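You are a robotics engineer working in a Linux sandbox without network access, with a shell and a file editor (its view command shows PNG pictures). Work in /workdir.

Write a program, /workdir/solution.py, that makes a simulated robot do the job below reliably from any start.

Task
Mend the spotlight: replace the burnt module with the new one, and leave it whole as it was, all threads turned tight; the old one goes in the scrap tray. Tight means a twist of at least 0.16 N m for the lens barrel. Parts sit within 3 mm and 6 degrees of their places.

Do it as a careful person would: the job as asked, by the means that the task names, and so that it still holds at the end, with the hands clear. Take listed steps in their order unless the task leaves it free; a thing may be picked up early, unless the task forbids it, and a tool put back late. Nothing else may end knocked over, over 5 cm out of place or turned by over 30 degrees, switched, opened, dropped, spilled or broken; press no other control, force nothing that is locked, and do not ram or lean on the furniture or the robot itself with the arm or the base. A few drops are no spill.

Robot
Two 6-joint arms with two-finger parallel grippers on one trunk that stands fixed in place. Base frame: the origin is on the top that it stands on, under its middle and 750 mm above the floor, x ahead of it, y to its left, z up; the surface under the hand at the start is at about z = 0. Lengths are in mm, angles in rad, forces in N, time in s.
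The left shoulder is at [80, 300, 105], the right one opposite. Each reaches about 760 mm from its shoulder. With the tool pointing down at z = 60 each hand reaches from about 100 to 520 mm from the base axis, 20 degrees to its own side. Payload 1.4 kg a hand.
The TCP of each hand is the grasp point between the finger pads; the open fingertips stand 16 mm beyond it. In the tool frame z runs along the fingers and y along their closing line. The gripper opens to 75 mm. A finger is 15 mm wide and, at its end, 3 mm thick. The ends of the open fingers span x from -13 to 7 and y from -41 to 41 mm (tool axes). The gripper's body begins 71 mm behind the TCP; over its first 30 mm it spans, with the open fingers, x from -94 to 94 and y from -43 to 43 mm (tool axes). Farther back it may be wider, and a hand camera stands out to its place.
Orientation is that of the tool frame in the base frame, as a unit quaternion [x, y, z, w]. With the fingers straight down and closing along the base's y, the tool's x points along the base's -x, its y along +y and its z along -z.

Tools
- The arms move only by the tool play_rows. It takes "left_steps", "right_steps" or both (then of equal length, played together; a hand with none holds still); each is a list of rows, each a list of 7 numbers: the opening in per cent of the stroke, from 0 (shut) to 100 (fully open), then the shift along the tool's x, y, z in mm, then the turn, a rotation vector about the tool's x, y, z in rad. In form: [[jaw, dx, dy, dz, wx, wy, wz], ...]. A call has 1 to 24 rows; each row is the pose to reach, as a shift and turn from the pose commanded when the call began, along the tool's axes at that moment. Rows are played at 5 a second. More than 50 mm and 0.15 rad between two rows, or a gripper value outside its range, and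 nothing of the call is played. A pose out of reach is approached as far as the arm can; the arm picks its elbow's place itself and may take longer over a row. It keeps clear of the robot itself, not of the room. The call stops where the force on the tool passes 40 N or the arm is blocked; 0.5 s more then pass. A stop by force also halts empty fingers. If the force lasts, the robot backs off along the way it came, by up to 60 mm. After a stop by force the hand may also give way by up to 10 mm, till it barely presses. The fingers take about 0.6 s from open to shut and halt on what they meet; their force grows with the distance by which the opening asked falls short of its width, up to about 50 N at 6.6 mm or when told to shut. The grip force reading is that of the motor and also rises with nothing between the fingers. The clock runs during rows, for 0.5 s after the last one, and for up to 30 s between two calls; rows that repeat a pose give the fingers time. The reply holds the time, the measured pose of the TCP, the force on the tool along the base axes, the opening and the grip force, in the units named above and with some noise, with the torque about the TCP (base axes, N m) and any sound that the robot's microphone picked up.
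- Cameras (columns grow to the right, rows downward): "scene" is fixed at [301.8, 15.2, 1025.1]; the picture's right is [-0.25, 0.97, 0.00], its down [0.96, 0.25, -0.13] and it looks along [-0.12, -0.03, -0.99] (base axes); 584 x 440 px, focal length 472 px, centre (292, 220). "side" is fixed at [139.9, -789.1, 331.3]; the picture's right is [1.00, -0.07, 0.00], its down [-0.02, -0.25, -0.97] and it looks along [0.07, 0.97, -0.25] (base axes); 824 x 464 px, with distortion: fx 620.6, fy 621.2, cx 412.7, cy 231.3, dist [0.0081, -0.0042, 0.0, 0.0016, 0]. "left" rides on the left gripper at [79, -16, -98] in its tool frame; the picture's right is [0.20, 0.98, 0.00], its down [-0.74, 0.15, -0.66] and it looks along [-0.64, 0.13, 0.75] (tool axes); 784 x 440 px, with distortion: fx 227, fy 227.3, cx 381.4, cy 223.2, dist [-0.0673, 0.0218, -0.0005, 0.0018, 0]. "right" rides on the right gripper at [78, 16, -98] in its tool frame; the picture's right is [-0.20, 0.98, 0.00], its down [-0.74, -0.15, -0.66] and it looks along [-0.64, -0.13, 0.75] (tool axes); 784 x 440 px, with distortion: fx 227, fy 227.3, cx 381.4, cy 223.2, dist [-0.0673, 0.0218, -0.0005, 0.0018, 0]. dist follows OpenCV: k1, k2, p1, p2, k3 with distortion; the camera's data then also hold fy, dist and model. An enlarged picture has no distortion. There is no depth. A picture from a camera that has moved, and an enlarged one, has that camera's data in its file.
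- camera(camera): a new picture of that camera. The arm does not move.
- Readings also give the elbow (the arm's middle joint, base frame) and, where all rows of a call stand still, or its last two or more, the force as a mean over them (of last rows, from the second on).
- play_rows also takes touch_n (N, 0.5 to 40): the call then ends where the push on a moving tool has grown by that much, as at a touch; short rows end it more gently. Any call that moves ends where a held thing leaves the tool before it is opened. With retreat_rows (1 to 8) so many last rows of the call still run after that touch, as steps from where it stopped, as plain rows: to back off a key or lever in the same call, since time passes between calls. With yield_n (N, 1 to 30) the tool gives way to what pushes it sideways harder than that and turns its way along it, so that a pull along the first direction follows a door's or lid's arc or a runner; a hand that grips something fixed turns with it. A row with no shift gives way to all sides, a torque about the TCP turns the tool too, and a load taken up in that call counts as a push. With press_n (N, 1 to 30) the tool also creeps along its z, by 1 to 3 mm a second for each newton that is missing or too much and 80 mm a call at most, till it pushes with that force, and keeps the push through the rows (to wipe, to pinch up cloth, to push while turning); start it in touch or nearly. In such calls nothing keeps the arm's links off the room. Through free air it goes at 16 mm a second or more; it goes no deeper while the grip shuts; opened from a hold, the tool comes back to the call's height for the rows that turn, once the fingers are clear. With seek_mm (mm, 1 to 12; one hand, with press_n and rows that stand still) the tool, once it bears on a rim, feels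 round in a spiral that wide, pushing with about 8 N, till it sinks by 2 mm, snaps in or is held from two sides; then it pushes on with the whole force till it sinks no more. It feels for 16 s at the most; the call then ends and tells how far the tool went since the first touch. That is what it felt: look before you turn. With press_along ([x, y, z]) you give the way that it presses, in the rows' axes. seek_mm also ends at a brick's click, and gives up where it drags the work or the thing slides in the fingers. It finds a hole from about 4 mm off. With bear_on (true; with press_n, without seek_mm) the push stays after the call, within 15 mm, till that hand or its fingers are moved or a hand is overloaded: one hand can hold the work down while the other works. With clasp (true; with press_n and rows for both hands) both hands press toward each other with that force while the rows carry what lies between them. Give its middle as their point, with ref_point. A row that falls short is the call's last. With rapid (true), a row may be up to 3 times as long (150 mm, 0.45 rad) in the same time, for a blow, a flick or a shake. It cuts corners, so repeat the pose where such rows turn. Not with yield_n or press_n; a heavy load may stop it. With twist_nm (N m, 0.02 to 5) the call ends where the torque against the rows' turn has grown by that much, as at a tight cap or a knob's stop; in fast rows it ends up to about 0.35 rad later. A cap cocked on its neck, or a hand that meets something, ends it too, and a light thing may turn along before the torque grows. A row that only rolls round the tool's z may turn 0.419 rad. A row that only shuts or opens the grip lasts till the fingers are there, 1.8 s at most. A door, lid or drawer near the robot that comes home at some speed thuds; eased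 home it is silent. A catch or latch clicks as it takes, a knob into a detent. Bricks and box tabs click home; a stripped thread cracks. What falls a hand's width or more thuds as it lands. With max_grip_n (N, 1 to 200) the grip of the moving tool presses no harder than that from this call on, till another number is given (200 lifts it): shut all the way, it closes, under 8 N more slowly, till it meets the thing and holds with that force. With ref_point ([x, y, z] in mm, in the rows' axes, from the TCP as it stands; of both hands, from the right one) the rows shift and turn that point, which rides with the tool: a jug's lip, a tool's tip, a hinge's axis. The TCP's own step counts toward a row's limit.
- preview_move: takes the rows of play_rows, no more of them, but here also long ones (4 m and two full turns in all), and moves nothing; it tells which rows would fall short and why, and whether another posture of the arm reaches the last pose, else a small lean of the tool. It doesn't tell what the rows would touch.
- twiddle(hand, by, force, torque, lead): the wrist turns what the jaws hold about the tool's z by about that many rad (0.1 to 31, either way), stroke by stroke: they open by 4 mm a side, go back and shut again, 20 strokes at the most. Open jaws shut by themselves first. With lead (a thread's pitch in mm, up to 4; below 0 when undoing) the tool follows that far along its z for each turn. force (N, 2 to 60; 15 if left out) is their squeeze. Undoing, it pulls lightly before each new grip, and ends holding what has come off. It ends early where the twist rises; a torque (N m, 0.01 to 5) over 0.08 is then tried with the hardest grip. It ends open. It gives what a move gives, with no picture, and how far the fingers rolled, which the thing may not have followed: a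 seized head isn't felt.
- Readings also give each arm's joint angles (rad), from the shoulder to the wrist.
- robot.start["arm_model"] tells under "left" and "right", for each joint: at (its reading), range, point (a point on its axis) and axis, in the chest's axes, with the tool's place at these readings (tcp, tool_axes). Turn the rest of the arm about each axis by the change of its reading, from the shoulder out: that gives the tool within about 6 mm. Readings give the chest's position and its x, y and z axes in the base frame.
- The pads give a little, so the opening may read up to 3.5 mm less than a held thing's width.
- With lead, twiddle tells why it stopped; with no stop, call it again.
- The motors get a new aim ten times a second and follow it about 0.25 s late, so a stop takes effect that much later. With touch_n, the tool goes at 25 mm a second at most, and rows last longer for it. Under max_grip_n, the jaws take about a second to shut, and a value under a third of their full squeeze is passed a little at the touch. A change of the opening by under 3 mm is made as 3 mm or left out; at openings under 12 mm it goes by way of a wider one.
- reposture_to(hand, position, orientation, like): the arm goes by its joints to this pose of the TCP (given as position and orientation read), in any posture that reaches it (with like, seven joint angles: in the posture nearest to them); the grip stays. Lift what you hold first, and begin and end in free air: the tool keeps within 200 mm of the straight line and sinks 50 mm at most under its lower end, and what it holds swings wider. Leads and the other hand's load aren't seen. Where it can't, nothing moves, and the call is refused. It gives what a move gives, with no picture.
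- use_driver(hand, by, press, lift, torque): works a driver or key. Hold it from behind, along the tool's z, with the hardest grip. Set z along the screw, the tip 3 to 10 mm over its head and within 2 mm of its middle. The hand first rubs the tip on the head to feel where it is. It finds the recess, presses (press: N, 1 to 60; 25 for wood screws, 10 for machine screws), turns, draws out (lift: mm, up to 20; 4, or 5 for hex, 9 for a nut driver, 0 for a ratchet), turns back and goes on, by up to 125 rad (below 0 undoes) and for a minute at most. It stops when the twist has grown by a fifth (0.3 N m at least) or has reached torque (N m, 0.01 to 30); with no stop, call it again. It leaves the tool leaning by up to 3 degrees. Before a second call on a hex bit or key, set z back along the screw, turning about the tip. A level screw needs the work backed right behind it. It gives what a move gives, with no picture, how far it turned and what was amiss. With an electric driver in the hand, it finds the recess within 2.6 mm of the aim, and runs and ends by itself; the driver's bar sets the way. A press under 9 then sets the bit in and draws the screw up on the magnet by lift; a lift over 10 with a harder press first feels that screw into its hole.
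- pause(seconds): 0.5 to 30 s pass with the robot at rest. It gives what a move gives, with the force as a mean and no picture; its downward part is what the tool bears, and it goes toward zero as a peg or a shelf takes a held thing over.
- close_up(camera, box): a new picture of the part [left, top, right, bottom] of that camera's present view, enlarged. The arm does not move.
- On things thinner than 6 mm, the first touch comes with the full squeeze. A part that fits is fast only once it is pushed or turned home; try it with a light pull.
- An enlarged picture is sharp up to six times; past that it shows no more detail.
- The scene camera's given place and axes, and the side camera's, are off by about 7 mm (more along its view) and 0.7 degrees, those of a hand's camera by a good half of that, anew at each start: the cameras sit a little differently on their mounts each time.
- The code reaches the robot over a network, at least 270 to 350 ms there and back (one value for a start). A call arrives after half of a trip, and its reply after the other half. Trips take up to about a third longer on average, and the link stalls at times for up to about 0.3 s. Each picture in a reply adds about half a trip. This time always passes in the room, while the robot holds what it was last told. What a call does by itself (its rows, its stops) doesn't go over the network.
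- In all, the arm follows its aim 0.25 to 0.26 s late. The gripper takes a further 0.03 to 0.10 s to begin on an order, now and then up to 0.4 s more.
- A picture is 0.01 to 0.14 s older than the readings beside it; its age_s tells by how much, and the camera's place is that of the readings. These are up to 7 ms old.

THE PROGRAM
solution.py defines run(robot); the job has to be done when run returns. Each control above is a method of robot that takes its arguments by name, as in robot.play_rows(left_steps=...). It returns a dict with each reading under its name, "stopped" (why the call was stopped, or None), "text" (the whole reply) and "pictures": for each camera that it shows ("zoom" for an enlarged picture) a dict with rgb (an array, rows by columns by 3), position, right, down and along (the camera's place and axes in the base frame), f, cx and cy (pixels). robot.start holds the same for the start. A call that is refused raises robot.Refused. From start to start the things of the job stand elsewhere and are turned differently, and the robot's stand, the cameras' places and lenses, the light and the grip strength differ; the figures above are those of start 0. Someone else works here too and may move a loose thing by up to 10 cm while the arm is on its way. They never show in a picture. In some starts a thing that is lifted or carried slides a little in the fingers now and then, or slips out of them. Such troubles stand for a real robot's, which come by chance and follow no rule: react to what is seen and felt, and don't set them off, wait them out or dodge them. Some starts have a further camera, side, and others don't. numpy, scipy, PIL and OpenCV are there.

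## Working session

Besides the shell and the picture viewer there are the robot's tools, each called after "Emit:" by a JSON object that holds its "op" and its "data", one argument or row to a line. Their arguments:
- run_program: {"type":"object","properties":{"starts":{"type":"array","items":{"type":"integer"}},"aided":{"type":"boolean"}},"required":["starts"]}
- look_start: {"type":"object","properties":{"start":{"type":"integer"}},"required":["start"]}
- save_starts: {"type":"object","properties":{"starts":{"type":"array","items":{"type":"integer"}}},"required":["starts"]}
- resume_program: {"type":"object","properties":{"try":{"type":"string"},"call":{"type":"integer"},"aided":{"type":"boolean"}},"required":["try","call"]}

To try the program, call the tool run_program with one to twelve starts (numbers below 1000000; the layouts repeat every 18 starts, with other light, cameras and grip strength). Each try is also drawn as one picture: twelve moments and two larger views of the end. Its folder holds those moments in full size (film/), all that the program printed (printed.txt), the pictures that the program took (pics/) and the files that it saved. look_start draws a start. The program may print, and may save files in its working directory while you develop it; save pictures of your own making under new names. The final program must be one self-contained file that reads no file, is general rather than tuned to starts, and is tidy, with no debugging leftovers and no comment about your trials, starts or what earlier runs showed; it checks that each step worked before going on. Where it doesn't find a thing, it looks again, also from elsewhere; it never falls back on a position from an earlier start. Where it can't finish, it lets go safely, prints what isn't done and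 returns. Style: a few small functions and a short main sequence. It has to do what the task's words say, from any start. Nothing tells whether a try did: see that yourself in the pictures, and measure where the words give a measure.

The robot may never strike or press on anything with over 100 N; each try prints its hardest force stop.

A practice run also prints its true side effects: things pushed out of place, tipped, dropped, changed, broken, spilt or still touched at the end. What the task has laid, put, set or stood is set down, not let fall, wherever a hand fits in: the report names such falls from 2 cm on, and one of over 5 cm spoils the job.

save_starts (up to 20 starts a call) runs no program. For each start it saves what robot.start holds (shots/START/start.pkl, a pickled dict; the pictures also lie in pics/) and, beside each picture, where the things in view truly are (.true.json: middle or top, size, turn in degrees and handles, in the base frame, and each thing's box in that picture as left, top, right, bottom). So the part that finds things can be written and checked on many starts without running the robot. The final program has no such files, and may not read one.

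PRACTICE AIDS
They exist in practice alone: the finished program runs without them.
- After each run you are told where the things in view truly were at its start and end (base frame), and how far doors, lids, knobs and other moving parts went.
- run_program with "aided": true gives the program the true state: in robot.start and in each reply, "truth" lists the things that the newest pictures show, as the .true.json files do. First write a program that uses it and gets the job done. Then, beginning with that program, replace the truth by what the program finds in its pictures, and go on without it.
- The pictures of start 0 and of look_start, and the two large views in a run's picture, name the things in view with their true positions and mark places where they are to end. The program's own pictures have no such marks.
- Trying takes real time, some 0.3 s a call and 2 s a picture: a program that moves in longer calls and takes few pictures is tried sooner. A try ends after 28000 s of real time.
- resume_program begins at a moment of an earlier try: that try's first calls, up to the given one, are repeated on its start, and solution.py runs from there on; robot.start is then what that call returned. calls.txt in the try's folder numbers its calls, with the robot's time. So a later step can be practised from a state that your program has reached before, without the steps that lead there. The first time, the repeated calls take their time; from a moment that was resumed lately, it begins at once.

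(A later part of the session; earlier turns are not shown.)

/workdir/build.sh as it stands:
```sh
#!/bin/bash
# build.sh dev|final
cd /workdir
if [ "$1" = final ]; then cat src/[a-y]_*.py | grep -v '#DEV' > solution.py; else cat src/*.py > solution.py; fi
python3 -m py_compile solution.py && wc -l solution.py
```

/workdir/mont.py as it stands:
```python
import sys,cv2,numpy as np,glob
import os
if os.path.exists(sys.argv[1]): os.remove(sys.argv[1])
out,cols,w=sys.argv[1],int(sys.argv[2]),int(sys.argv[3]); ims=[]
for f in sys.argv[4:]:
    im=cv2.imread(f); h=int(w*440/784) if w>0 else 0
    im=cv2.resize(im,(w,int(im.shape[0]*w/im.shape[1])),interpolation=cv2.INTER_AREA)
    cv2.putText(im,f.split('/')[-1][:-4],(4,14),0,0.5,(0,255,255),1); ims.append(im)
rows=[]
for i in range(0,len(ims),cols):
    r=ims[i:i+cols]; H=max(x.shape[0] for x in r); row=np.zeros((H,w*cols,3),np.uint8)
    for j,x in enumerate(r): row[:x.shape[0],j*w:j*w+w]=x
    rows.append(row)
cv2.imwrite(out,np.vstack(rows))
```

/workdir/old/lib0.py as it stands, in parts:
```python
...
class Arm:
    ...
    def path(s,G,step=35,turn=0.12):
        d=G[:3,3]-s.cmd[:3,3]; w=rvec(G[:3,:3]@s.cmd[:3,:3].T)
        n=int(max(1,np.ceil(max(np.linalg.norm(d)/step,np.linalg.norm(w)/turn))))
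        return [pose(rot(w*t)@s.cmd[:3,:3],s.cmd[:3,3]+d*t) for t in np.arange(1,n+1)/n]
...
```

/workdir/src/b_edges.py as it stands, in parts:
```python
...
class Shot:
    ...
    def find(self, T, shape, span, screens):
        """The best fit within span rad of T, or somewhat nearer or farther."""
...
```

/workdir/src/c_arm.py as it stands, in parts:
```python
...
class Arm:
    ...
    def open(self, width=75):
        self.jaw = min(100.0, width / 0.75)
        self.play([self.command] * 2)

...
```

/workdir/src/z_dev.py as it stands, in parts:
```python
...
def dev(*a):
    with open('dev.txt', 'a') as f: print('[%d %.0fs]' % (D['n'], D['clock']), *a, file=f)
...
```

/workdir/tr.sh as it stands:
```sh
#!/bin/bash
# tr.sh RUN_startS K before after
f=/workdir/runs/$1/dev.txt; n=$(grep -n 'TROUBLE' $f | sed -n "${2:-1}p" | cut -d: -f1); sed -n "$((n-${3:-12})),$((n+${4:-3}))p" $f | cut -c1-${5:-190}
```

```bash
cd /workdir; cat src/e_job.py src/z_dev.py
```

```text
# ---------------------------------------------------------------- the work

class Job(Bench):
    def use(self, arm):
        """Bring an arm into service, with the other one out of its way."""
        if self.arm not in (None, arm):
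            self.rest(self.arm)
        self.arm = arm
        for swing in (0.7, 0.3, 1.1, 0.0):
            if not arm.calibrated:
                self.rest(arm, swing)
                arm.open()
                arm.calibrate()
        if not arm.calibrated:
            raise Trouble(f"the {arm.side} camera does not show the fingers clearly")

    def place_of(self, part):
        return self.arm.where() @ self.grasp if part is self.held else part.pose

    def screens(self, but=None):
        """The fingers and what they hold, as cylinders in the camera's frame."""
        screens, part = self.arm.finger_screens(), self.held
        if part and part is not but:
            screens.append((inv(self.arm.mount) @ self.grasp, part.radius + 1.5, -1, part.height))
        return screens

    def spotlight_shape(self, eye):
        edges = body_shape(eye)
        for part in self.stack:
            edges = past(edges, eye, part.radius + 1.5, part.seat + 0.5, part.seat + part.height + 4)
        return edges

    def fix(self, shot=None, span=0.25):
        """Teach the arm where it is, from the spotlight's body."""
        arm, body = self.arm, self.body
        if shot is None:
            shot = arm.picture(apply(body.pose, np.vstack([body.hull, rim(85, 25)[:, :3]])), 38)
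        T, share = shot.find(inv(shot.pose) @ body.pose, self.spotlight_shape, span, self.screens())
        true_pose = body.pose @ inv(arm.mount @ T)
        surprise = gap(true_pose, arm.where())
        dev_draw(T)  #DEV
        dev('fix %.2f' % share, fmt(surprise))  #DEV
        if share < 0.55 or norm(surprise[:3]) > 60 or norm(surprise[3:]) > 0.2:
            raise Trouble("the spotlight is not where it was")
        arm.learn(true_pose)

    def measure(self, shot, part, span):
        """Fit a part to a picture. A held one may also have slid and tipped between the fingers."""
        screens, camera = self.screens(but=part), self.arm.where() @ self.arm.mount
        T, share = shot.find(inv(camera) @ self.place_of(part), part.shape, span, screens)
        for tip in (0.2, -0.2, 0.45, -0.45):
            if part is self.held and share < 0.7 and span > 0.1:
                guess = inv(self.arm.mount) @ pose(rot([0, tip, 0]), 6 * UP) @ self.grasp
                T, share = max((T, share), shot.find(guess, part.shape, 0.1, screens), key=itemgetter(1))
        if part in (self.burnt, self.new):
            T = shot.spin(T, holes_shape, np.radians(np.arange(-90, 90, 4)))
            T, share = shot.fit(T, part.shape, screens, widths=(8, 5, 3, 2, 2))
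        dev_draw(T)  #DEV
        return camera @ T, share

    def observe(self, part, spans=(0.04, 0.2)):
        """Measure a part's pose; over the spotlight, measure the spotlight in the same picture."""
        arm, points = self.arm, apply(self.place_of(part), part.hull)
        on_body = self.on_body(self.place_of(part))
        if part is self.held and not arm.holds(part):
            raise Trouble(f"the {part.name} is no longer in the fingers")
        if on_body:
            points = np.vstack([points, apply(self.body.pose, rim(39, 59)[:, :3])])
        for span in spans:
            shot = arm.picture(points, 200 * span)
            if on_body:
                self.fix(shot, span)
            seen, share = self.measure(shot, part, span)
            dev('see %s %.2f' % (part.name, share), fmt(gap(seen, self.place_of(part))), 'at ' + fmt(gap(seen, at_height(self.body.pose, 0))) if on_body else '', dev_truth(part.name))  #DEV
            sunk = on_body and seen[2, 3] < part.seat - 6
            astray = norm(gap(seen, self.place_of(part))[:3]) > 40
            if share > (0.7 if span < 0.1 else 0.63) and not sunk and not astray:
                part.pose = seen
                if part is self.held:
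                    self.grasp = inv(arm.where()) @ seen
                return
        if [part] == self.stack[-1:] and self.lost_at is None:
            self.lost_at = part.pose[:3, 3]
        raise Trouble(f"the {part.name} is not where it should be")

    def hover(self, part, way=None):
        """Bring the open hand over a part, above all loose things, and look at it."""
        z = max(part.pose[2, 3] + part.height, self.barrel.height - 6) + FINGER_REACH + 18
        point = at_height(part.pose, z)[:3, 3]
        arm, heading, lean = way or self.lookout(point)
        self.use(arm)
        arm.open(2 * part.radius + 22)
        arm.travel(hand_pose(point, heading, lean), self.clear_height())
        if self.on_body(part.pose):
            self.fix()
        self.observe(part, (0.2,))

    def reach_for(self, part, arm, heading, lean):
        """Bring the open fingers round a part, looking at it on the way."""
        self.hover(part, (arm, heading, lean))
        goal = lambda rise: hand_pose(apply(part.pose, part.grip_z * UP) + rise * UP, heading, lean)
        for rise in (part.height - part.grip_z + FINGER_REACH + 6, 4):
            arm.shift(gap(goal(rise), arm.where()), 4)
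            self.observe(part)
        arm.creep(goal(0), 1.5, 1.3)
        arm.shift(gap(arm.reading, arm.command) / 2)    # unstrained joints stay put as the fingers shut

    def grip(self, part):
        self.arm.shut(part.grip_n)
        if not self.arm.holds(part):
            raise Trouble(f"the fingers did not close on the {part.name}")

    def lift(self, part):
        """Raise the gripped part straight up and see that it came along."""
        arm = self.arm
        z = self.clear_height(part) if part in self.stack else part.pose[2, 3] + part.grip_z + 25
        (self.stack if part in self.stack else self.loose).remove(part)
        self.held, self.grasp = part, inv(arm.where()) @ part.pose
        arm.play(arm.line(arm.command, arm.aim(at_height(arm.where(), z)), 8))
        self.observe(part)

    def take(self, part, target=None, keyed=False):
        """Pick a part up, in a way that suits putting it at the target."""
        if keyed:
            place = part.pose[:3, 3]
            self.hover(part, self.plan(part, target))
            part.pose = upright(place, yaw_of(part.pose))
        self.reach_for(part, *self.plan(part, target, keyed))
        self.grip(part)
        self.lift(part)

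    def carry(self, place, z, keyed=False):
        """Carry the held part to a height over a place; give the pose that it is to have there.
        That is upright, as far as the hand can make up for its tipping in the fingers."""
        arm, part, hand = self.arm, self.held, inv(self.grasp)
        height, turned = self.clear_height(part), yaw_of(place) + yaw_of(hand)
        needed = -np.arcsin(hand[2, 0])
        lean = np.clip(needed, 0.12, 0.6)
        ease, heading = self.best_heading(arm, place[:3, 3] + hand[2, 3] * UP, lean, height,
                                          (turned, turned + np.pi) if keyed else None)
        if ease <= 0:
            raise Trouble(f"the {arm.side} hand cannot bring the {part.name} to its place")
        goal = upright(place[:3, 3], heading - yaw_of(hand)) @ pose(rot((needed - lean) * hand[:3, 1]))
        arm.travel(at_height(goal, z) @ hand, height)
        return goal

    def steer(self, goal, tolerance):
        """Bring the held part to a pose in free air."""
        for _ in range(4):
            self.observe(self.held)
            miss = gap(goal, self.held.pose)
            dev('   miss', fmt(miss))  #DEV
            if norm(miss[:2]) < tolerance and abs(miss[2]) < 3 + tolerance and norm(miss[3:]) < 0.03:
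                return
            self.arm.creep(goal @ inv(self.grasp), 0.8 * tolerance, 2.5 + tolerance)

    def lower(self, goal, above, tolerance):
        """Lower the held part from a height until it rests at the goal, and let go of it there."""
        arm, part = self.arm, self.held
        for _ in range(5):
            self.steer(at_height(goal, above), tolerance)
            touched = arm.shift((goal[2, 3] - part.pose[2, 3] - 35) * UP, 3, touch_n=5)
            self.observe(part)
            if touched and part.pose[2, 3] < goal[2, 3] + 1 + tolerance:
                break
            arm.shift((above - part.pose[2, 3]) * UP, 8)
        else:
            raise Trouble(f"the {part.name} does not come to rest at its place")
        self.let_go()

    def let_go(self):
        """Open the fingers, draw them up clear of the part, and see that it stays."""
        arm, part, self.held = self.arm, self.held, None
        (self.stack if self.on_body(part.pose) else self.loose).append(part)
        arm.open(2 * part.radius + 16)
        arm.shift((part.height - part.grip_z + FINGER_REACH + 12) * UP)
        self.observe(part)

    def set_down(self, place):
        self.lower(self.carry(place, 45), 45, 9)

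    def upturned(self, cup):
        """The cup's underside is an even grey; its mirrored inside is mottled."""
        ring = apply(cup.pose, rim(15.5, cup.height)[:, :3])
        shot = self.arm.picture(ring)
        greys = shot.sample(shot.pixels(apply(inv(shot.pose), ring))[None]).mean(-1)
        dev('upturned', abs(np.diff(np.log(greys + 5))).mean())  #DEV
        return abs(np.diff(np.log(greys + 5))).mean() < 0.11

    def turn_over(self, cup):
        """Put the held cup in the open, and right it by two quarter turns from new grips.
        The hand tips it most of the way each time, and its weight does the rest."""
        self.set_down(self.free_spot([self.arm]))
        arm, point = self.arm, apply(cup.pose, cup.grip_z * UP)
        ease, heading = max((min(self.ease(arm, point, heading, lean, 110) for lean in (0.66, -0.52)),
                             heading) for heading in arm.bearing(cup.pose) + HEADINGS)
        dev('turn over', ease, np.degrees(heading))  #DEV
        if ease <= 0:
            raise Trouble(f"there is no room to turn the {cup.name} over")
        for frame, z in ((pose(FLIP, cup.height * UP), cup.radius), (pose(), 0)):
            self.reach_for(cup, arm, heading, 0.66)
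            self.grip(cup)
            self.lift(cup)
            hinge = np.r_[0, 0, 0, arm.where()[:3, 1]]
            arm.shift(1.18 * hinge)
            arm.shift(-60 * UP, 3, touch_n=5)
            cup.pose = at_height(nudge(self.place_of(cup) @ frame, (np.pi / 2 - 1.18) * hinge), z)
            self.let_go()

    def sweep(self, lean):
        """The headings between which the hand can turn the barrel: up to 110 degrees apart."""
        arm, barrel = self.arm, self.barrel
        point, height = barrel.pose[:3, 3] + barrel.grip_z * UP, self.clear_height(barrel)
        headings = arm.bearing(barrel.pose) + 0.16 * np.arange(-9, 10)
        easy = [self.ease(arm, point, heading, lean, height) > 0.3 for heading in headings]
        spans = [(b - a - 0.1 * abs(a + b - 18), headings[a], headings[b])
                 for a in range(19) for b in range(a + 2, min(a + 13, 19)) if all(easy[a:b + 1])]
        if not spans:
            raise Trouble("there is no room to turn the lens barrel")
        return max(spans)[1:]

    def stroke(self, start, end, lean, rise, turn=0.12, **options):
        """Turn the hand about the spotlight's axis, at the height of the barrel's grip."""
        arm, barrel = self.arm, self.barrel
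        point = self.body.pose[:3, 3] + (barrel.pose[2, 3] + barrel.grip_z) * UP
        commands = [arm.aim(hand_pose(point + rise * t * UP, start + (end - start) * t, lean))
                    for t in np.linspace(0, 1, int(abs(end - start) / turn) + 2)[1:]]
        return arm.play(commands + commands[-1:], **options)

    def strokes(self, way):
        """Undo (1) or do up (-1) the barrel. After each stroke, tell whether it ran up tight."""
        barrel = self.barrel
        arm, _, lean = self.plan(barrel)
        self.use(arm)
        start, end = self.sweep(lean)[::way]
        dev('sweep', np.degrees([start, end]))  #DEV
        for heading in ((start + end) / 2, end):
            arm.travel(hand_pose(self.body.pose[:3, 3] + 155 * UP, heading, lean), 155)
            self.fix()
        self.reach_for(barrel, arm, start, lean)
        rise = PITCH * (end - start) / (2 * np.pi)
        for _ in range(int(5 * PITCH / max(abs(rise), 0.1))):
            self.grip(barrel)
            if way > 0:
                stopped = self.stroke(start, end, lean, rise)
            else:
                turn = 0.12 if barrel.pose[2, 3] > barrel.seat + 1.5 else 0.03
                stopped = self.stroke(start, end, lean, rise - 2, turn, twist_nm=TIGHT - 0.05)
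            self.observe(barrel)
            yield stopped
            arm.open()
            self.stroke(yaw_of(arm.where()), start, lean, 0)
        raise Trouble("the lens barrel's thread does not come to its end")

    def unscrew(self):
        """Undo the barrel until it follows a light pull, and lift it off."""
        barrel = self.barrel
        for _ in self.strokes(1):
            if barrel.pose[2, 3] > THREAD_TOP - 1:
                self.arm.shift(9 * UP)
                self.observe(barrel)
                if barrel.pose[2, 3] > THREAD_TOP + 1.5:
                    return self.lift(barrel)
                self.arm.shift(-9 * UP)

    def resists(self):
        """Twist the gripped barrel on in small steps: does it stand the twist that counts as tight?"""
        for _ in range(12):
            self.arm.shift(np.r_[0, 0, 0, -0.02 * UP])
            if self.arm.twist > TIGHT:
                return True
        return False

    def find_pins(self):
        """Turn the frame of the square body so that its x axis runs through the pins."""
        body, point = self.body, self.body.pose[:3, 3] + 115 * UP
        arm, heading, lean = self.lookout(point)
        self.use(arm)
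        arm.travel(hand_pose(point, heading, lean), self.clear_height())
        self.fix()
        shot = arm.picture(apply(body.pose, rim(24, 77)[:, :3]))
        body.pose = shot.pose @ shot.spin(inv(shot.pose) @ body.pose, pins_shape, (0, np.pi / 2))

    # The steps. Each may be begun again from whatever state a setback has left.

    def take_off(self, part):
        if part in self.stack:
            self.unscrew() if part is self.barrel else self.take(part)
            self.set_down(self.free_spot([self.arm]))

    def scrap(self, part):
        if part in self.stack or not self.in_tray[cell_of(part.pose)]:
            self.take(part, self.tray.pose)
            self.carry(self.tray.pose, 95)
            floor = find_tray(self.arm.picture(apply(self.tray.pose, rim(140, 20)[:, :3])))
            if floor is None:
                raise Trouble("the scrap tray is not where it was")
            self.set_down(floor)

    def seat_of(self, part):
        return at_height(self.body.pose, THREAD_TOP if part is self.barrel else part.seat)

    def sits(self, part):
        return norm(gap(part.pose, self.seat_of(part))[:3]) < 2.5

    def put_on(self, part):
        self.take_off(part)
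        under, keyed = {self.cup: self.new, self.barrel: self.cup}.get(part), part is self.new
        if under and self.setbacks:
            self.hover(under)
        if under and not self.sits(under):
            self.put_on(under)
        if keyed:
            self.find_pins()
        self.take(part, self.seat_of(part), keyed)
        if part is self.cup and self.upturned(part):
            self.turn_over(part)
            raise Trouble(f"the {part.name} was upside down")
        goal = self.carry(self.seat_of(part), self.top() + 12, keyed)
        self.fix()
        self.lower(goal, self.top() + 6, 0.6)
        if not self.sits(part):
            raise Trouble(f"the {part.name} does not sit right")

    def screw_on(self, barrel):
        self.put_on(barrel)
        for stopped in self.strokes(-1):
            if stopped and barrel.pose[2, 3] < barrel.seat + 1 and self.resists():
                return self.arm.open()

    # Setbacks

    def recover(self):
        """See whether the hand still holds its part, and let go of anything else."""
        arm, part = self.arm, self.held
        if arm:
            arm.note(self.robot.pause(seconds=1))
            if part and not arm.holds(part):
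                self.held, self.lost_at = None, self.place_of(part)[:3, 3]
                self.stack.append(part)
            if not self.held:
                arm.open(arm.opening + 16)
                self.rest(arm)
                arm.forget()

    def landings(self, part):
        """Where a part may have come down: on the table, on the spotlight, or on its foot plate."""
        part.pose = upright(self.lost_at)
        sightings = self.sightings(find_part, part, self.taken)
        yield next(sightings)
        yield self.seat_of(part)
        for x, y in ((50, 50), (50, -50), (-50, -50), (-50, 50)):
            yield self.body.pose @ upright([x, y, PLATE_TOP])
        yield from sightings

    def seek(self, part):
        """Find a missing part, and pick it up if it has landed on the foot plate."""
        for place in self.landings(part):
            if place is not None:
                part.pose = place
                with suppress(Trouble):
                    if not (part is self.burnt and self.in_tray[cell_of(place)]):
                        self.hover(part)
                    break
        else:
            raise Trouble(f"the {part.name} is not to be found upright")
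        self.lost_at = None
        if not self.on_body(part.pose):
            self.loose.append(self.stack.pop())
            if square_reach(part.pose[:3, 3], self.body.pose) < 70:
                self.take(part)

    def make_room(self, part):
        """Move away what lies so close to a part that it may hinder the hand."""
        for other in [other for other in self.loose if other is not part]:
            if norm(gap(other.pose, part.pose)[:2]) < 100 and not self.in_tray[cell_of(other.pose)]:
                self.take(other)
                self.set_down(self.free_spot([self.arm]))

    def take_stock(self):
        """Empty the hand, and make sure where everything is."""
        if not self.held or self.setbacks > 1:
            self.survey()
        while self.held or self.lost_at is not None:
            if not self.held:
                self.seek(self.stack[-1])
            if self.held:
                self.set_down(self.free_spot([self.arm] if self.setbacks > 2 else self.arms))
            self.survey()

    def attempt(self, step, part):
        """Do a step, over again after each setback; tell whether it worked in the end."""
        dev('STEP', step.__name__, part.name)  #DEV
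        for self.setbacks in range(8):
            try:
                if self.setbacks:
                    self.recover()
                self.take_stock()
                if self.setbacks > 1:
                    self.make_room(part)
                step(part)
                return True
            except (Trouble, self.robot.Refused) as trouble:
                dev('TROUBLE', trouble)  #DEV
                print(f"Setback: {trouble}")
        return False

    def give_up(self):
        """Take the arm aside, and there put down what it may still hold."""
        with suppress(Trouble, self.robot.Refused):
            self.recover()
            if self.held:
                self.rest(self.arm)
            if self.held and self.arm.shift(-180 * UP, 4, touch_n=5):
                self.arm.open()
                self.arm.shift(80 * UP)


def run(robot):
    job = Job(robot)
    steps = [(job.take_off, job.barrel), (job.take_off, job.cup), (job.scrap, job.burnt),
             (job.put_on, job.new), (job.put_on, job.cup), (job.screw_on, job.barrel),
             (job.scrap, job.burnt)]    # the last step only makes sure of it
    while steps and job.attempt(*steps[0]):
        steps.pop(0)
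    if steps:
        job.give_up()
        print("Not done:", ", ".join(f"{step.__name__} {part.name}" for step, part in steps))


# ================================================================ development only
import re, pickle, traceback, time
np.set_printoptions(suppress=True, linewidth=220, precision=2, legacy='1.25')
D = dict(n=0, log=[], truth={}, last=None, clock=0, calls=0)
def fmt(e): return '%s %s' % (e[:3].round(1), np.degrees(e[3:]).round(1))
def dev(*a):
    with open('dev.txt', 'a') as f: print('[%d %.0fs]' % (D['n'], D['clock']), *a, file=f)
def dev_truth(name):
    t = D['truth'].get(name)
    return '' if t is None else 'TRUE %s yaw %s tilt %s z %s' % (t['centre'][:2], t['yaw'], t['tilt'], t['foot_top_z'][0])
def dev_flush():
    if D['last'] is not None:
        shot, im = D['last']; cv2.imwrite('p%03d.jpg' % D['n'], im, [cv2.IMWRITE_JPEG_QUALITY, 85]); D['last'] = None
def dev_shot(arm, shot, reply):
    dev_flush(); D['n'] += 1; D['last'] = (shot, shot.rgb[:, :, ::-1].copy())
    D['truth'] = {t['name']: t for t in reply.get('truth') or []}
    if KEEP: D['log'].append(dict(n=D['n'], pic=reply['pictures']['zoom'], truth=D['truth'], where=arm.where(), mount=arm.mount, opening=arm.opening, side=arm.side))
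def dev_survey(job, reply):
    if KEEP: D['log'].append(dict(n=-len(D['log']) - 1, pic=reply['pictures']['zoom'], truth={t['name']: t for t in reply.get('truth') or []}, loose=[p.name for p in job.loose]))
FITS = {}
def dev_fit(shot, T, u, good): FITS[T.tobytes()] = u, good
def dev_draw(T, im=None):
    if im is None: im = D['last'][1]
    for p, g in zip(*FITS.get(T.tobytes(), ((), ()))): cv2.circle(im, tuple(int(v) for v in np.clip(p, -9, 2000) * 16), 20, (0, 255, 0) if g else (0, 0, 255), -1, cv2.LINE_AA, 4)
    FITS.clear()
def dev_image(name, view): cv2.imwrite('%s%03d.jpg' % (name, D['n']), np.clip(view[:, :, ::-1], 0, 255).astype(np.uint8))
def dev_play(arm, batch, options):
    r = arm.reply; D['clock'] = r['clock']
    extra = [l for l in r['text'].split('\n') if l and not re.match(r'(left|right)_(pos|ori|for|mom|open|fin|joi|elb|mean)|(left|right) joints allow|chest|clock', l)]
    dev('   play', arm.side[0], len(batch), options or '', 'p', arm.where()[:3, 3].round(1), 'lag', fmt(gap(batch[-1], arm.reading)), 'F', arm.force, 'Mz', arm.twist, 'open', arm.opening, *extra)
KEEP = True
_run = run
def run(robot):
    t = time.time()
    try: _run(robot)
    except Exception: print(traceback.format_exc()[-900:])
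    finally:
        dev_flush(); dev('real', time.time() - t)
        if KEEP: pickle.dump(D['log'], open('log.pkl', 'wb'))
RESUME = None
if RESUME:
    _init = Bench.__init__
    def _new(self, robot):
        for c in ('scene', 'left', 'right'): robot.start['pictures'][c] = robot.camera(camera=c)['pictures'][c]
        _init(self, robot); exec(RESUME, globals(), dict(j=self))
    Bench.__init__ = _new
    _attempt = Job.attempt
    def _skip(self, step, part):
        self.skip = getattr(self, 'skip', 0) - 1
        return self.skip >= 0 or _attempt(self, step, part)
    Job.attempt = _skip
```

```bash
cd /workdir; ./tr.sh 031_start132 1 25 40 | cut -c1-230; ls runs/031_start132 | tail -30; cat res.sh
```

```text
[24 192s] STEP take_off reflector cup
[24 198s]    play r 20  p [ 258.3 -468.   160.6] lag [ 0.7  0.5 -0.7] [1.1 0.2 0.6] F [0.3, 1.3, -0.4] Mz -0.03 open 69.6
[24 198s] find body 0.9016756 [ 268. -100.]
[24 198s] find tray 56.0 [257.02 119.68   0.  ]
[24 198s] find new module 1.9421062 [ 298. -216.    0.] [186.31 181.84 151.98] next 0.52076906
[24 198s] find lens barrel 1.6543833 [ 406. -270.    0.] [92.12 98.19 96.98] next 0.66512626
[24 198s] plan reflector cup [(0.71, 'right', 44, 20), (0.68, 'right', 29, 20), (0.68, 'right', 59, 20)]
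[24 200s]    play r 2  p [ 258.4 -468.2  160.5] lag [ 0.6  0.7 -0.6] [1.1 0.2 0.6] F [-0.9, 0.3, -1.0] Mz -0.04 open 61.6
[24 205s]    play r 21  p [ 263.8 -106.2  139.5] lag [2.5 4.6 2.9] [ 0.5 -0.1  0.9] F [-0.8, -2.0, -0.2] Mz 0.0 open 61.6
[25 205s] fix 0.90 [ 0.8 -2.  -0. ] [-0.2  0.3 -0.1]
[26 205s] fix 0.91 [ 0.1 -0.   0.1] [-0.   0.1  0.1]
[26 205s] see reflector cup 0.96 [-0.8 -0.6  0.2] [ 0.2 -0.5 -0. ] at [-0.8 -0.6 85.2] [ 0.2 -0.5 -0. ] TRUE [264.0, -79.0] yaw -86.0 tilt 0 z 85.0
[26 208s]    play r 4  p [268.6 -99.8 135.4] lag [-0.6  1.9 -1.5] [0.1 0.4 0.9] F [1.0, 0.0, -0.1] Mz 0.02 open 61.6
[27 208s] fix 0.96 [ 0.5 -0.4  0.1] [-0.1  0.1 -0.2]
[27 208s] see reflector cup 0.98 [-0.   0.1 -0.1] [-0.1  0.2 -0. ] at [-0.8 -0.5 85.1] [ 0.2 -0.3 -0. ] TRUE [264.0, -79.0] yaw -86.0 tilt 0 z 85.0
[27 211s]    play r 8  p [ 265.6 -101.8  109.9] lag [-0.8  1.6 -0.4] [0.3 0.2 1. ] F [0.8, -0.2, 0.6] Mz -0.01 open 61.6
[28 211s] fix 0.96 [ 0.1 -0.2 -0.1] [0.1 0.  0.2]
[28 211s] see reflector cup 0.97 [ 0. -0. -0.] [ 0. -0. -0.] at [-0.7 -0.6 85. ] [ 0.2 -0.3 -0. ] TRUE [264.0, -79.0] yaw -86.0 tilt 0 z 85.0
[28 213s]    play r 3  p [ 265.7 -102.1  106.7] lag [-1.2  1.3  0. ] [0.3 0.  0.8] F [-1.0, -0.3, -0.8] Mz -0.01 open 61.6
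[28 214s]    play r 2  p [ 266.3 -102.6  106.6] lag [-1.2  1.2  0.1] [0.1 0.  0.5] F [-0.6, -0.3, 1.2] Mz -0.01 open 61.6
[28 216s]    play r 2 {'max_grip_n': 8} p [ 266.5 -102.8  106.4] lag [-1.4  1.4  0.3] [0.3 0.1 0.3] F [1.1, 0.6, 0.3] Mz -0.01 open 38.5
[28 218s]    play r 5  p [ 266.6 -104.2  133.5] lag [0.2 1.6 6.1] [ 0.6 -0.3  0.1] F [-0.5, -0.2, -1.4] Mz 0.02 open 38.5
[29 218s] fix 0.93 [-1.3  1.4  0.5] [ 0.  -0.1  0.1]
[29 218s] see reflector cup 0.98 [ 0.9 -0.7 -0. ] [ 0.1 -0.2  0. ] at [ -1.1  -1.3 112.6] [-0.1 -0.2  0. ] TRUE [263.0, -80.0] yaw -86.0 tilt 0 z 112.0
[29 221s]    play r 16  p [ 303.9 -243.1  135.9] lag [   4.  -100.   -69.6] [  0.5   0.6 -23.8] F [0.7, 0.0, 1.6] Mz 0.01 open 26.6 stopped in row 8 (right hand): the held thing left the too
[29 221s] TROUBLE the part slipped from the right hand
[29 224s]    play r 2  p [ 303.8 -243.2  135.9] lag [0.1 0.1 0. ] [0. 0. 0.] F [-0.7, 0.4, 0.5] Mz -0.01 open 16.1
[29 228s]    play r 16  p [ 259.3 -466.9  159.4] lag [-0.2 -0.7  0.4] [0.7 0.  0.1] F [-1.0, 1.4, -0.1] Mz -0.01 open 16.1
[29 228s] find body 0.9087583 [ 268. -100.]
[29 228s] find tray 56.0 [256.96 119.84   0.  ]
[29 228s] find new module 1.304907 [ 300. -218.    0.] [173.9  169.83 142.66] next 0.5633229
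[29 228s] find lens barrel 1.6652282 [ 406. -270.    0.] [91.94 97.74 96.57] next 0.7881366
[29 228s] find reflector cup 1.21353 [ 272. -198.    0.] [105.59 109.43 110.89] next 0.5129978
[29 231s]    play r 2  p [ 268.9 -448.1  158.1] lag [-0.3 -0.6  0.4] [ 0.5 -0.   0. ] F [-0.8, 1.1, -1.4] Mz -0.01 open 61.6
[29 236s]    play r 19  p [ 269.4 -198.7   89.3] lag [ 0.3 -0.4 -1.7] [-0.2 -0.3  0.5] F [0.3, 0.5, -0.3] Mz 0.0 open 61.6
[30 236s] see reflector cup 0.44 [ 23.6   3.5 -21.8] [ 1.7  1.8 -0.5]  TRUE [271.0, -180.0] yaw 106.0 tilt 151 z -3.0
[30 238s]    play r 2  p [ 269.3 -198.7   89.2] lag [ 0.4 -0.4 -1.6] [-0.2 -0.5  0.4] F [0.8, -0.4, -0.7] Mz -0.02 open 61.6
[30 242s]    play r 17  p [ 261.4 -102.1  141.6] lag [4.1 2.2 1.1] [ 0.1 -0.5 -0.3] F [-1.4, -0.3, -0.3] Mz 0.0 open 61.6
[31 242s] fix 0.89 [  0.8 -18.8   2.1] [-1.5 -1.1  2. ]
[32 242s] fix 0.92 [ 0.  0. -0.] [-0. -0.  0.]
[32 242s] see reflector cup 0.50 [ -2.3   0.7 -23.7] [0.3 6.2 0.6] at [-2.3  0.7 61.3] [0.3 6.2 0.6] TRUE [271.0, -180.0] yaw 106.0 tilt 151 z -3.0
[32 245s]    play r 2  p [ 262.4 -120.9  143.7] lag [3.9 2.2 1. ] [ 0.1 -0.5 -0.3] F [-0.9, -0.1, -1.0] Mz 0.0 open 61.6
[32 249s]    play r 15  p [315.8 -50.6  93.8] lag [ 0.4 -1.1 -6.3] [-0.3  0.6  0.4] F [-0.3, 0.6, -0.1] Mz -0.02 open 61.6
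[33 249s] see reflector cup 0.31 [-17.8 -29.5 -33.4] [-12.3   8.4  -2.8]  TRUE [271.0, -180.0] yaw 106.0 tilt 151 z -3.0
[33 251s]    play r 2  p [315.7 -50.7  93.7] lag [ 0.5 -1.  -6.2] [-0.2  0.5  0.4] F [-0.6, -0.1, 0.8] Mz -0.01 open 61.6
[33 256s]    play r 24  p [ 317.4 -146.    92.6] lag [-0.6 -1.8 -5.1] [-0.2  0.5 -0.7] F [-0.9, 0.2, 0.5] Mz 0.03 open 61.6
[34 256s] see reflector cup 0.18 [-10.9 -35.2  -3.2] [-6.3  2.9 -5.1]  TRUE [271.0, -180.0] yaw 106.0 tilt 151 z -3.0
[34 259s]    play r 2  p [ 317.3 -146.1   92.4] lag [-0.5 -1.7 -4.9] [-0.2  0.4 -0.6] F [-0.8, 1.4, 1.0] Mz 0.03 open 61.6
[34 264s]    play r 24  p [ 218.  -151.6   89.8] lag [-1.7 -0.  -2.2] [0.3 0.3 0.6] F [0.2, 0.9, 1.5] Mz 0.0 open 61.6
[35 264s] see reflector cup 0.30 [-4.4 10.1 29.5] [ 3.3 -4.8  2.9]  TRUE [271.0, -180.0] yaw 106.0 tilt 151 z -3.0
[35 266s]    play r 2  p [ 217.9 -151.7   89.7] lag [-1.6  0.1 -2.1] [0.3 0.3 0.6] F [0.5, 0.8, 0.7] Mz 0.03 open 61.6
[35 272s]    play r 22  p [221.7 -52.   92.5] lag [-1.9  0.2 -4.9] [-0.2  0.5  0.5] F [-0.3, 0.1, 0.6] Mz -0.02 open 61.6
[36 272s] see reflector cup 0.31 [ 19.4 -11.3 -15.5] [-5.9 -7.5 -1.7]  TRUE [271.0, -180.0] yaw 106.0 tilt 151 z -3.0
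[36 278s]    play r 24  p [ 288.8 -227.8  179.5] lag [ 0.5 -1.2  0.4] [-0.2  0.1 -0.8] F [-1.5, -0.4, 0.5] Mz 0.01 open 61.6
[37 284s]    play r 20  p [ 257.9 -465.6  159. ] lag [ 0.8 -1.9  0.8] [ 0.2  0.5 -0.6] F [0.4, 1.1, 0.3] Mz -0.03 open 61.6
[37 284s] find reflector cup 0.95594007 [ 260. -190.    0.] [70.66 79.52 76.75] next 0.50880086
[37 288s]    play l 18  p [292.  232.  179.1] lag [-2.8 -2.8  0.9] [-0.4 -0.3 -1. ] F [0.1, 0.3, 0.4] Mz -0.01 open 74.9
[38 293s]    play l 19  p [258.8 467.  159.2] lag [-0.   0.6  0.8] [-0.2  0.2  0.3] F [-0.2, -0.4, -0.7] Mz 0.01 open 74.9
[38 293s] find reflector cup 0.71749353 [298. -12.   0.] [46.07 48.34 47.13] next 0.47013515
[38 293s] TROUBLE the reflector cup is not to be found upright
[38 296s]    play r 2  p [ 258.3 -466.4  158.6] lag [ 0.4 -1.1  1.2] [-0.   0.3 -0.5] F [-1.6, 0.3, -0.7] Mz -0.01 open 74.5
[38 296s] find body 0.9063094 [ 268. -100.]
[38 296s] find tray 56.0 [257.02 119.68   0.  ]
[38 296s] find new module 1.3005563 [ 300. -218.    0.] [172.71 168.64 141.72] next 0.56868076
[38 296s] find lens barrel 1.6529671 [ 406. -270.    0.] [92.43 98.51 97.03] next 0.7905568
[38 296s] find reflector cup 1.2129874 [ 272. -198.    0.] [106.31 110.39 111.68] next 0.5247634
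p075.jpg
p076.jpg
p077.jpg
p078.jpg
p079.jpg
p080.jpg
p081.jpg
p082.jpg
p083.jpg
p084.jpg
p085.jpg
p086.jpg
p087.jpg
p088.jpg
p089.jpg
p090.jpg
p091.jpg
p092.jpg
pics
printed.txt
solution.py
survey000.jpg
survey024.jpg
survey029.jpg
survey038.jpg
survey047.jpg
survey056.jpg
survey065.jpg
survey074.jpg
survey083.jpg
#!/bin/bash
# res.sh 'python state code' : dev build that starts from a given state
cd /workdir; ./build.sh dev; python3 - "$1" <<'P'
import sys
s=open('solution.py').read().replace('RESUME = None','RESUME = %r'%sys.argv[1]); open('solution.py','w').write(s)
P
```

```bash
cd /workdir; ./tr.sh 031_start135 1 14 6 | cut -c1-230; echo; ./tr.sh 031_start130 1 30 3 | cut -c1-230
```

```text
[57 363s]    play l 6  p [175.4  95.6  22.2] lag [-2.3 -0.4 -2.5] [ 0.1  0.1 -0.5] F [-1.0, 0.3, 0.4] Mz 0.03 open 61.9
[58 363s] see reflector cup 0.99 [ 0.2 -1.4 -0.1] [-0.   0.2  0. ]  TRUE [171.0, 77.0] yaw -67.0 tilt 0 z 0.0
[58 365s]    play l 6  p [174.7  96.7  14.3] lag [-3.  -2.4 -1.3] [-0.3  0.3 -0.4] F [1.0, 0.7, 2.9] Mz 0.01 open 61.9
[58 367s]    play l 3  p [174.3  96.4  14.3] lag [-3.1 -3.6 -0.5] [-0.6  0.4 -0.2] F [-0.6, 1.0, 0.1] Mz -0.02 open 61.9
[58 368s]    play l 2  p [173.4  96.2  14.2] lag [-2.4 -4.6  0.5] [-0.7  0.   0. ] F [-0.6, 1.0, 0.3] Mz 0.02 open 61.9
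[58 369s]    play l 2  p [173.1  95.7  14.2] lag [-1.6 -5.1  1.4] [-0.8 -0.1  0.2] F [0.0, 0.9, -0.3] Mz -0.02 open 61.9
[58 370s]    play l 2  p [173.7  96.   14.3] lag [-1.6 -6.2  2.2] [-0.8 -0.4  0.2] F [-0.7, -0.2, -0.1] Mz 0.01 open 61.9
[58 371s]    play l 2  p [174.3  96.   14.5] lag [-1.4 -3.1  0.9] [-0.4 -0.2 -0. ] F [-0.8, 0.0, -0.5] Mz -0.03 open 61.9
[58 374s]    play l 2 {'max_grip_n': 8} p [173.8  95.5  14.3] lag [-0.9 -2.6  1.1] [-0.4 -0.5 -0. ] F [0.4, 0.5, 0.3] Mz 0.02 open 39.5
[58 376s]    play l 4  p [174.9  98.4  34.5] lag [-1.1 -2.9  6.1] [-0.8 -0.3 -0.3] F [0.1, 0.7, -1.1] Mz 0.0 open 39.5
[59 376s] see reflector cup 1.00 [1.4 0.1 1.4] [ 1.4 -2.6 -0.2]  TRUE [172.0, 80.0] yaw -67.0 tilt 3 z 19.0
[60 376s] upturned 0.3617947
[60 380s]    play l 15  p [ 185.  -101.4  127.9] lag [-0.1  0.9 -5.8] [ 0.5 -0.2 -0.4] F [-0.6, -0.2, 0.8] Mz 0.02 open 39.5
[61 380s] fix 0.34 [-3.6 -6.8  7.8] [-4.7  0.4 -1.9]
[61 380s] TROUBLE the spotlight is not where it was
[61 387s]    play l 12  p [311.6   3.8  69. ] lag [-2.  -1.  -4.9] [ 0.5  0.2 -0.4] F [0.0, 0.3, 0.2] Mz 0.0 open 39.5
[62 387s] see reflector cup 0.97 [ 0.1 -0.1 -0.1] [-0. -0.  0.]  TRUE [312.0, -12.0] yaw -53.0 tilt 5 z 55.0
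[62 387s]    miss [-2.1 -0.8 -4.9] [ 0.5  0.2 -0.4]
[62 393s]    play l 24 {'touch_n': 5} p [313.2   3.   12.5] lag [ -3.6  -0.2 -18.7] [ 0.5  0.3 -0.4] F [-1.5, 0.2, 0.7] Mz 0.01 open 39.5 stopped in row 23 (left hand): the force on the tool
[63 393s] see reflector cup 1.00 [-0.6  0.6  0.3] [ 2.3  2.5 -0. ]  TRUE [313.0, -13.0] yaw -53.0 tilt 2 z 0.0
[63 395s]    play l 2  p [315.2   5.1  12.7] lag [-2.  -2.1 -0.2] [-0.4  0.3 -0.1] F [-1.1, 0.5, -0.4] Mz 0.01 open 55.6

[38 262s]    miss [ 0.9 -0.2 -7.6] [-0.6  0.1  0.9]
[38 268s]    play r 24 {'touch_n': 5} p [241.8 195.3  34.7] lag [ -1.3  -6.3 -41. ] [-2.7  0.8  0.5] F [-1.0, -0.3, 1.1] Mz 0.02 open 37.3 stopped in row 19 (right hand): the force on the to
[39 268s] see burnt module 0.99 [-0. -0.  0.] [-0.5  0.2 -0.1]  TRUE [261.0, 208.0] yaw -27.0 tilt 1 z 4.0
[39 270s]    play r 5  p [241.  191.7  53.4] lag [ 0.8  3.4 12. ] [ 1.3 -0.4 -0. ] F [-0.4, -0.5, -0.2] Mz -0.01 open 37.3
[40 270s] see burnt module 0.97 [ 0.  0. -0.] [ 0. -0. -0.]  TRUE [260.0, 205.0] yaw -27.0 tilt 1 z 22.0
[40 270s]    miss [-0.6 -3.5 12. ] [-0.9  0.2  1. ]
[40 275s]    play r 23 {'touch_n': 5} p [244.1 198.9  34.4] lag [ -2.3  -3.5 -33.2] [-1.1  0.4  0.1] F [0.4, -1.1, 1.7] Mz 0.01 open 37.3 stopped in row 16 (right hand): the force on the too
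[41 275s] see burnt module 0.99 [-0.1 -0.2  0. ] [-1.1  0.5  0. ]  TRUE [263.0, 212.0] yaw -27.0 tilt 1 z 4.0
[41 277s]    play r 5  p [243.3 195.3  54. ] lag [ 0.8  3.4 11.5] [ 1.4 -0.5 -0.1] F [-0.1, 1.1, -1.3] Mz 0.03 open 37.3
[42 277s] see burnt module 0.98 [ 0.1  0.1 -0. ] [ 0.  -0.  -0.1]  TRUE [262.0, 208.0] yaw -27.0 tilt 1 z 22.0
[42 277s]    miss [-3.  -7.3 11.4] [-0.8  0.1  1.2]
[42 282s]    play r 23 {'touch_n': 5} p [246.1 203.2  34.7] lag [ -2.   -4.2 -34.1] [-1.4  0.5  0.1] F [0.2, 0.2, 0.1] Mz 0.01 open 37.3 stopped in row 16 (right hand): the force on the tool
[43 282s] see burnt module 0.98 [-0.1 -0.1  0. ] [-0.6  0.3  0.1]  TRUE [265.0, 217.0] yaw -27.0 tilt 1 z 4.0
[43 284s]    play r 5  p [244.8 200.4  54.1] lag [ 1.3  2.6 11.2] [ 1.5 -0.4 -0. ] F [0.7, -0.7, -0.8] Mz -0.02 open 37.3
[44 284s] see burnt module 0.98 [ 0. -0.  0.] [-0.  -0.  -0.1]  TRUE [264.0, 214.0] yaw -27.0 tilt 1 z 23.0
[44 284s]    miss [ -4.6 -12.8  11.1] [-1.5  0.3  1.3]
[44 288s]    play r 13  p [242.  191.3  66.3] lag [-0.4 -0.8 10.2] [ 1.  -0.4  0.7] F [0.4, 1.6, 0.1] Mz -0.01 open 37.3
[45 288s] see burnt module 0.94 [-0.  0. -0.] [0.  0.  0.1]  TRUE [260.0, 205.0] yaw -27.0 tilt 1 z 35.0
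[45 288s]    miss [-1.7 -3.4 -1. ] [-0.5  0.   0.6]
[45 294s]    play r 24 {'touch_n': 5} p [243.3 196.6  34.5] lag [ -1.6  -5.8 -29.4] [-1.3  0.6  0.4] F [-0.7, -1.4, 0.0] Mz -0.02 open 37.3 stopped in row 20 (right hand): the force on the t
[46 294s] see burnt module 0.99 [-0. -0.  0.] [-0.4  0.2  0.1]  TRUE [262.0, 210.0] yaw -26.0 tilt 1 z 4.0
[46 296s]    play r 5  p [242.1 193.1  51.2] lag [ 1.2  3.3 14.1] [ 1.5 -0.5 -0. ] F [0.2, -0.4, -1.6] Mz 0.01 open 37.3
[47 296s] see burnt module 0.97 [ 0.  0. -0.] [-0.  -0.  -0.1]  TRUE [261.0, 206.0] yaw -26.0 tilt 1 z 20.0
[47 296s]    miss [-1.9 -5.5 14. ] [-0.9  0.2  0.3]
[47 300s]    play r 12  p [240.1 188.1  63.4] lag [ 1.4  3.  16.1] [ 1.7 -0.6  0.2] F [0.1, -0.2, -1.6] Mz -0.02 open 37.3
[48 300s] see burnt module 0.94 [-0. -0.  0.] [-0.  0. -0.]  TRUE [259.0, 201.0] yaw -26.0 tilt 2 z 32.0
[48 300s]    miss [ 0.2 -0.   1.9] [ 0.1 -0.1  0.2]
[48 306s]    play r 24 {'touch_n': 5} p [244.2 196.9  34.6] lag [ -2.6  -5.4 -26.6] [-1.9  0.9  0.2] F [0.0, 1.1, -0.9] Mz 0.01 open 37.3 stopped in row 22 (right hand): the force on the too
[49 306s] see burnt module 0.99 [-0.1 -0.1  0. ] [-1.1  0.4 -0. ]  TRUE [263.0, 211.0] yaw -26.0 tilt 1 z 4.0
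[49 308s]    play r 5  p [243.2 192.3  51.4] lag [ 0.9  4.4 13.8] [ 1.9 -0.8  0.1] F [0.4, 1.6, -0.4] Mz -0.03 open 37.3
[49 308s] TROUBLE the burnt module does not come to rest at its place
[49 314s]    play r 15  p [198.7 -56.8  72.1] lag [ 1.6 -0.2 -6.7] [ 0.5 -0.4 -0.4] F [-0.7, -0.4, 0.3] Mz 0.0 open 37.3
[50 314s] see burnt module 0.97 [ 0.1  0.1 -0.1] [-0.  0. -0.]  TRUE [214.0, -41.0] yaw -36.0 tilt 2 z 49.0
[50 314s]    miss [ 1.6 -0.  -6.8] [ 0.5 -0.4 -0.5]
```

```bash
cd /workdir; python3 mont.py v/a.png 2 800 runs/031_start135/p061.jpg runs/031_start132/p030.jpg runs/031_start135/p060.jpg runs/031_start132/p037.jpg
```

```text
(no output)
```

View /workdir/v/a.png

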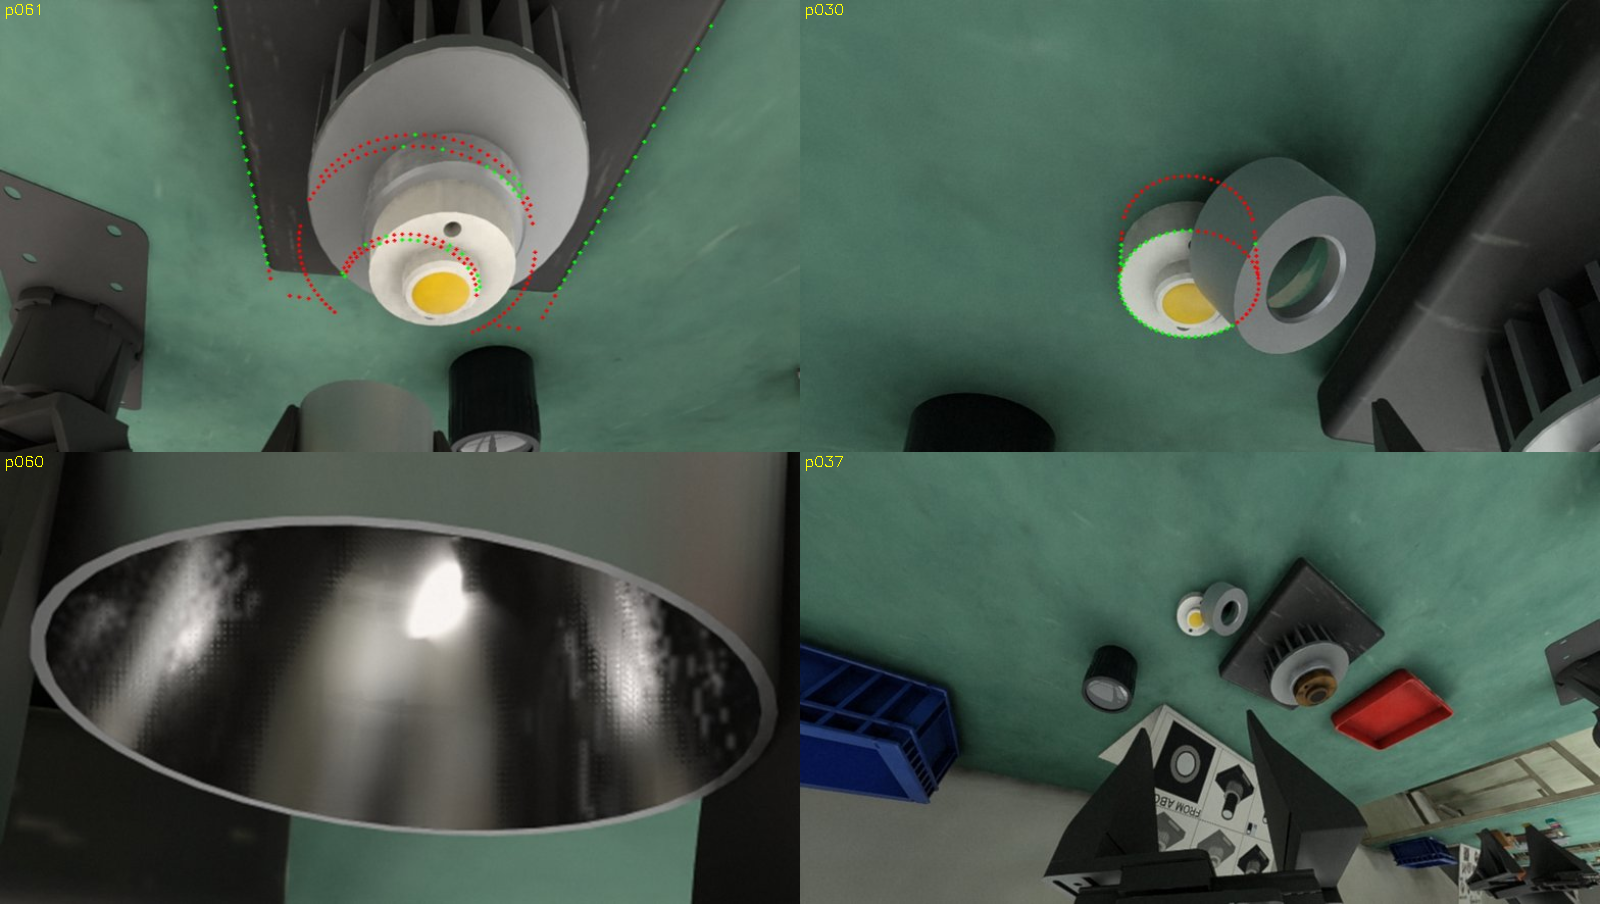

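```bash
cd /workdir; cat > slips.py <<'E'
import glob,re,pickle,os,sys
for d in sorted(glob.glob('runs/0[2-9]*_start*')):
    f=d+'/dev.txt'
    if not os.path.exists(f): continue
    L=open(f).read().split('\n'); step=''
    for i,l in enumerate(L):
        if 'STEP' in l: step=l.split('STEP ')[1]
        if 'TROUBLE' in l and ('slipped' in l or 'no longer' in l):
            part=' '.join(step.split()[1:])
            nxt=next((m for m in L[i:] if 'see '+part in m and 'TRUE' in m),'')
            p=re.search(r' p (\[[^\]]*\])',next(m for m in L[i::-1] if ' play ' in m)).group(1)
            print(d[5:],step,p,'->',nxt[nxt.find('TRUE'):], 'FAIL' if 'Not done' in open(d+'/printed.txt').read() else '')
E
python3 slips.py; ls runs | grep -c '^0[23]'
```

```text
025_start108 take_off lens barrel [225.2  27.2 172.1] -> TRUE [235.0, 17.0] yaw -72.0 tilt 0 z 68.0 FAIL
025_start108 take_off reflector cup [350.7 173.3 134.4] -> TRUE [301.0, 78.0] yaw -57.0 tilt 0 z 0.0 FAIL
025_start112 take_off reflector cup [ 258.1 -463.6  160.9] -> TRUE [223.0, -445.0] yaw -172.0 tilt 0 z 0.0 
025_start8 take_off reflector cup [ 360.3 -290.4   72.8] -> TRUE [350.0, -276.0] yaw -131.0 tilt 0 z 0.0 
026_start108 put_on new module [ 221.1 -134.2  123.8] -> TRUE [226.0, -132.0] yaw -39.0 tilt 0 z 0.0 
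026_start108 put_on reflector cup [378.5 298.9 132.9] -> TRUE [393.0, 345.0] yaw -14.0 tilt 0 z 0.0 
026_start119 take_off reflector cup [287.4 197.  134.7] -> TRUE [215.0, 122.0] yaw -27.0 tilt 180 z 0.0 FAIL
030_start125 take_off reflector cup [425.5 146.3  67.8] -> TRUE [437.0, 163.0] yaw -9.0 tilt 0 z 0.0 
030_start129 put_on reflector cup [ 282.2 -241.1  134.8] -> TRUE [331.0, -242.0] yaw -62.0 tilt 0 z 0.0 
031_start126 put_on new module [ 228.1 -142.5  121.4] -> TRUE [231.0, -145.0] yaw -41.0 tilt 0 z 0.0 
031_start132 take_off reflector cup [ 303.9 -243.1  135.9] -> TRUE [271.0, -180.0] yaw 106.0 tilt 151 z -3.0 FAIL
031_start133 put_on reflector cup [260.7 -42.6 130.6] -> TRUE [233.0, -16.0] yaw -37.0 tilt 0 z 0.0 
031_start3 put_on reflector cup [253.3 -15.2 127.2] -> TRUE [261.0, -9.0] yaw -38.0 tilt 0 z 0.0 
80
```

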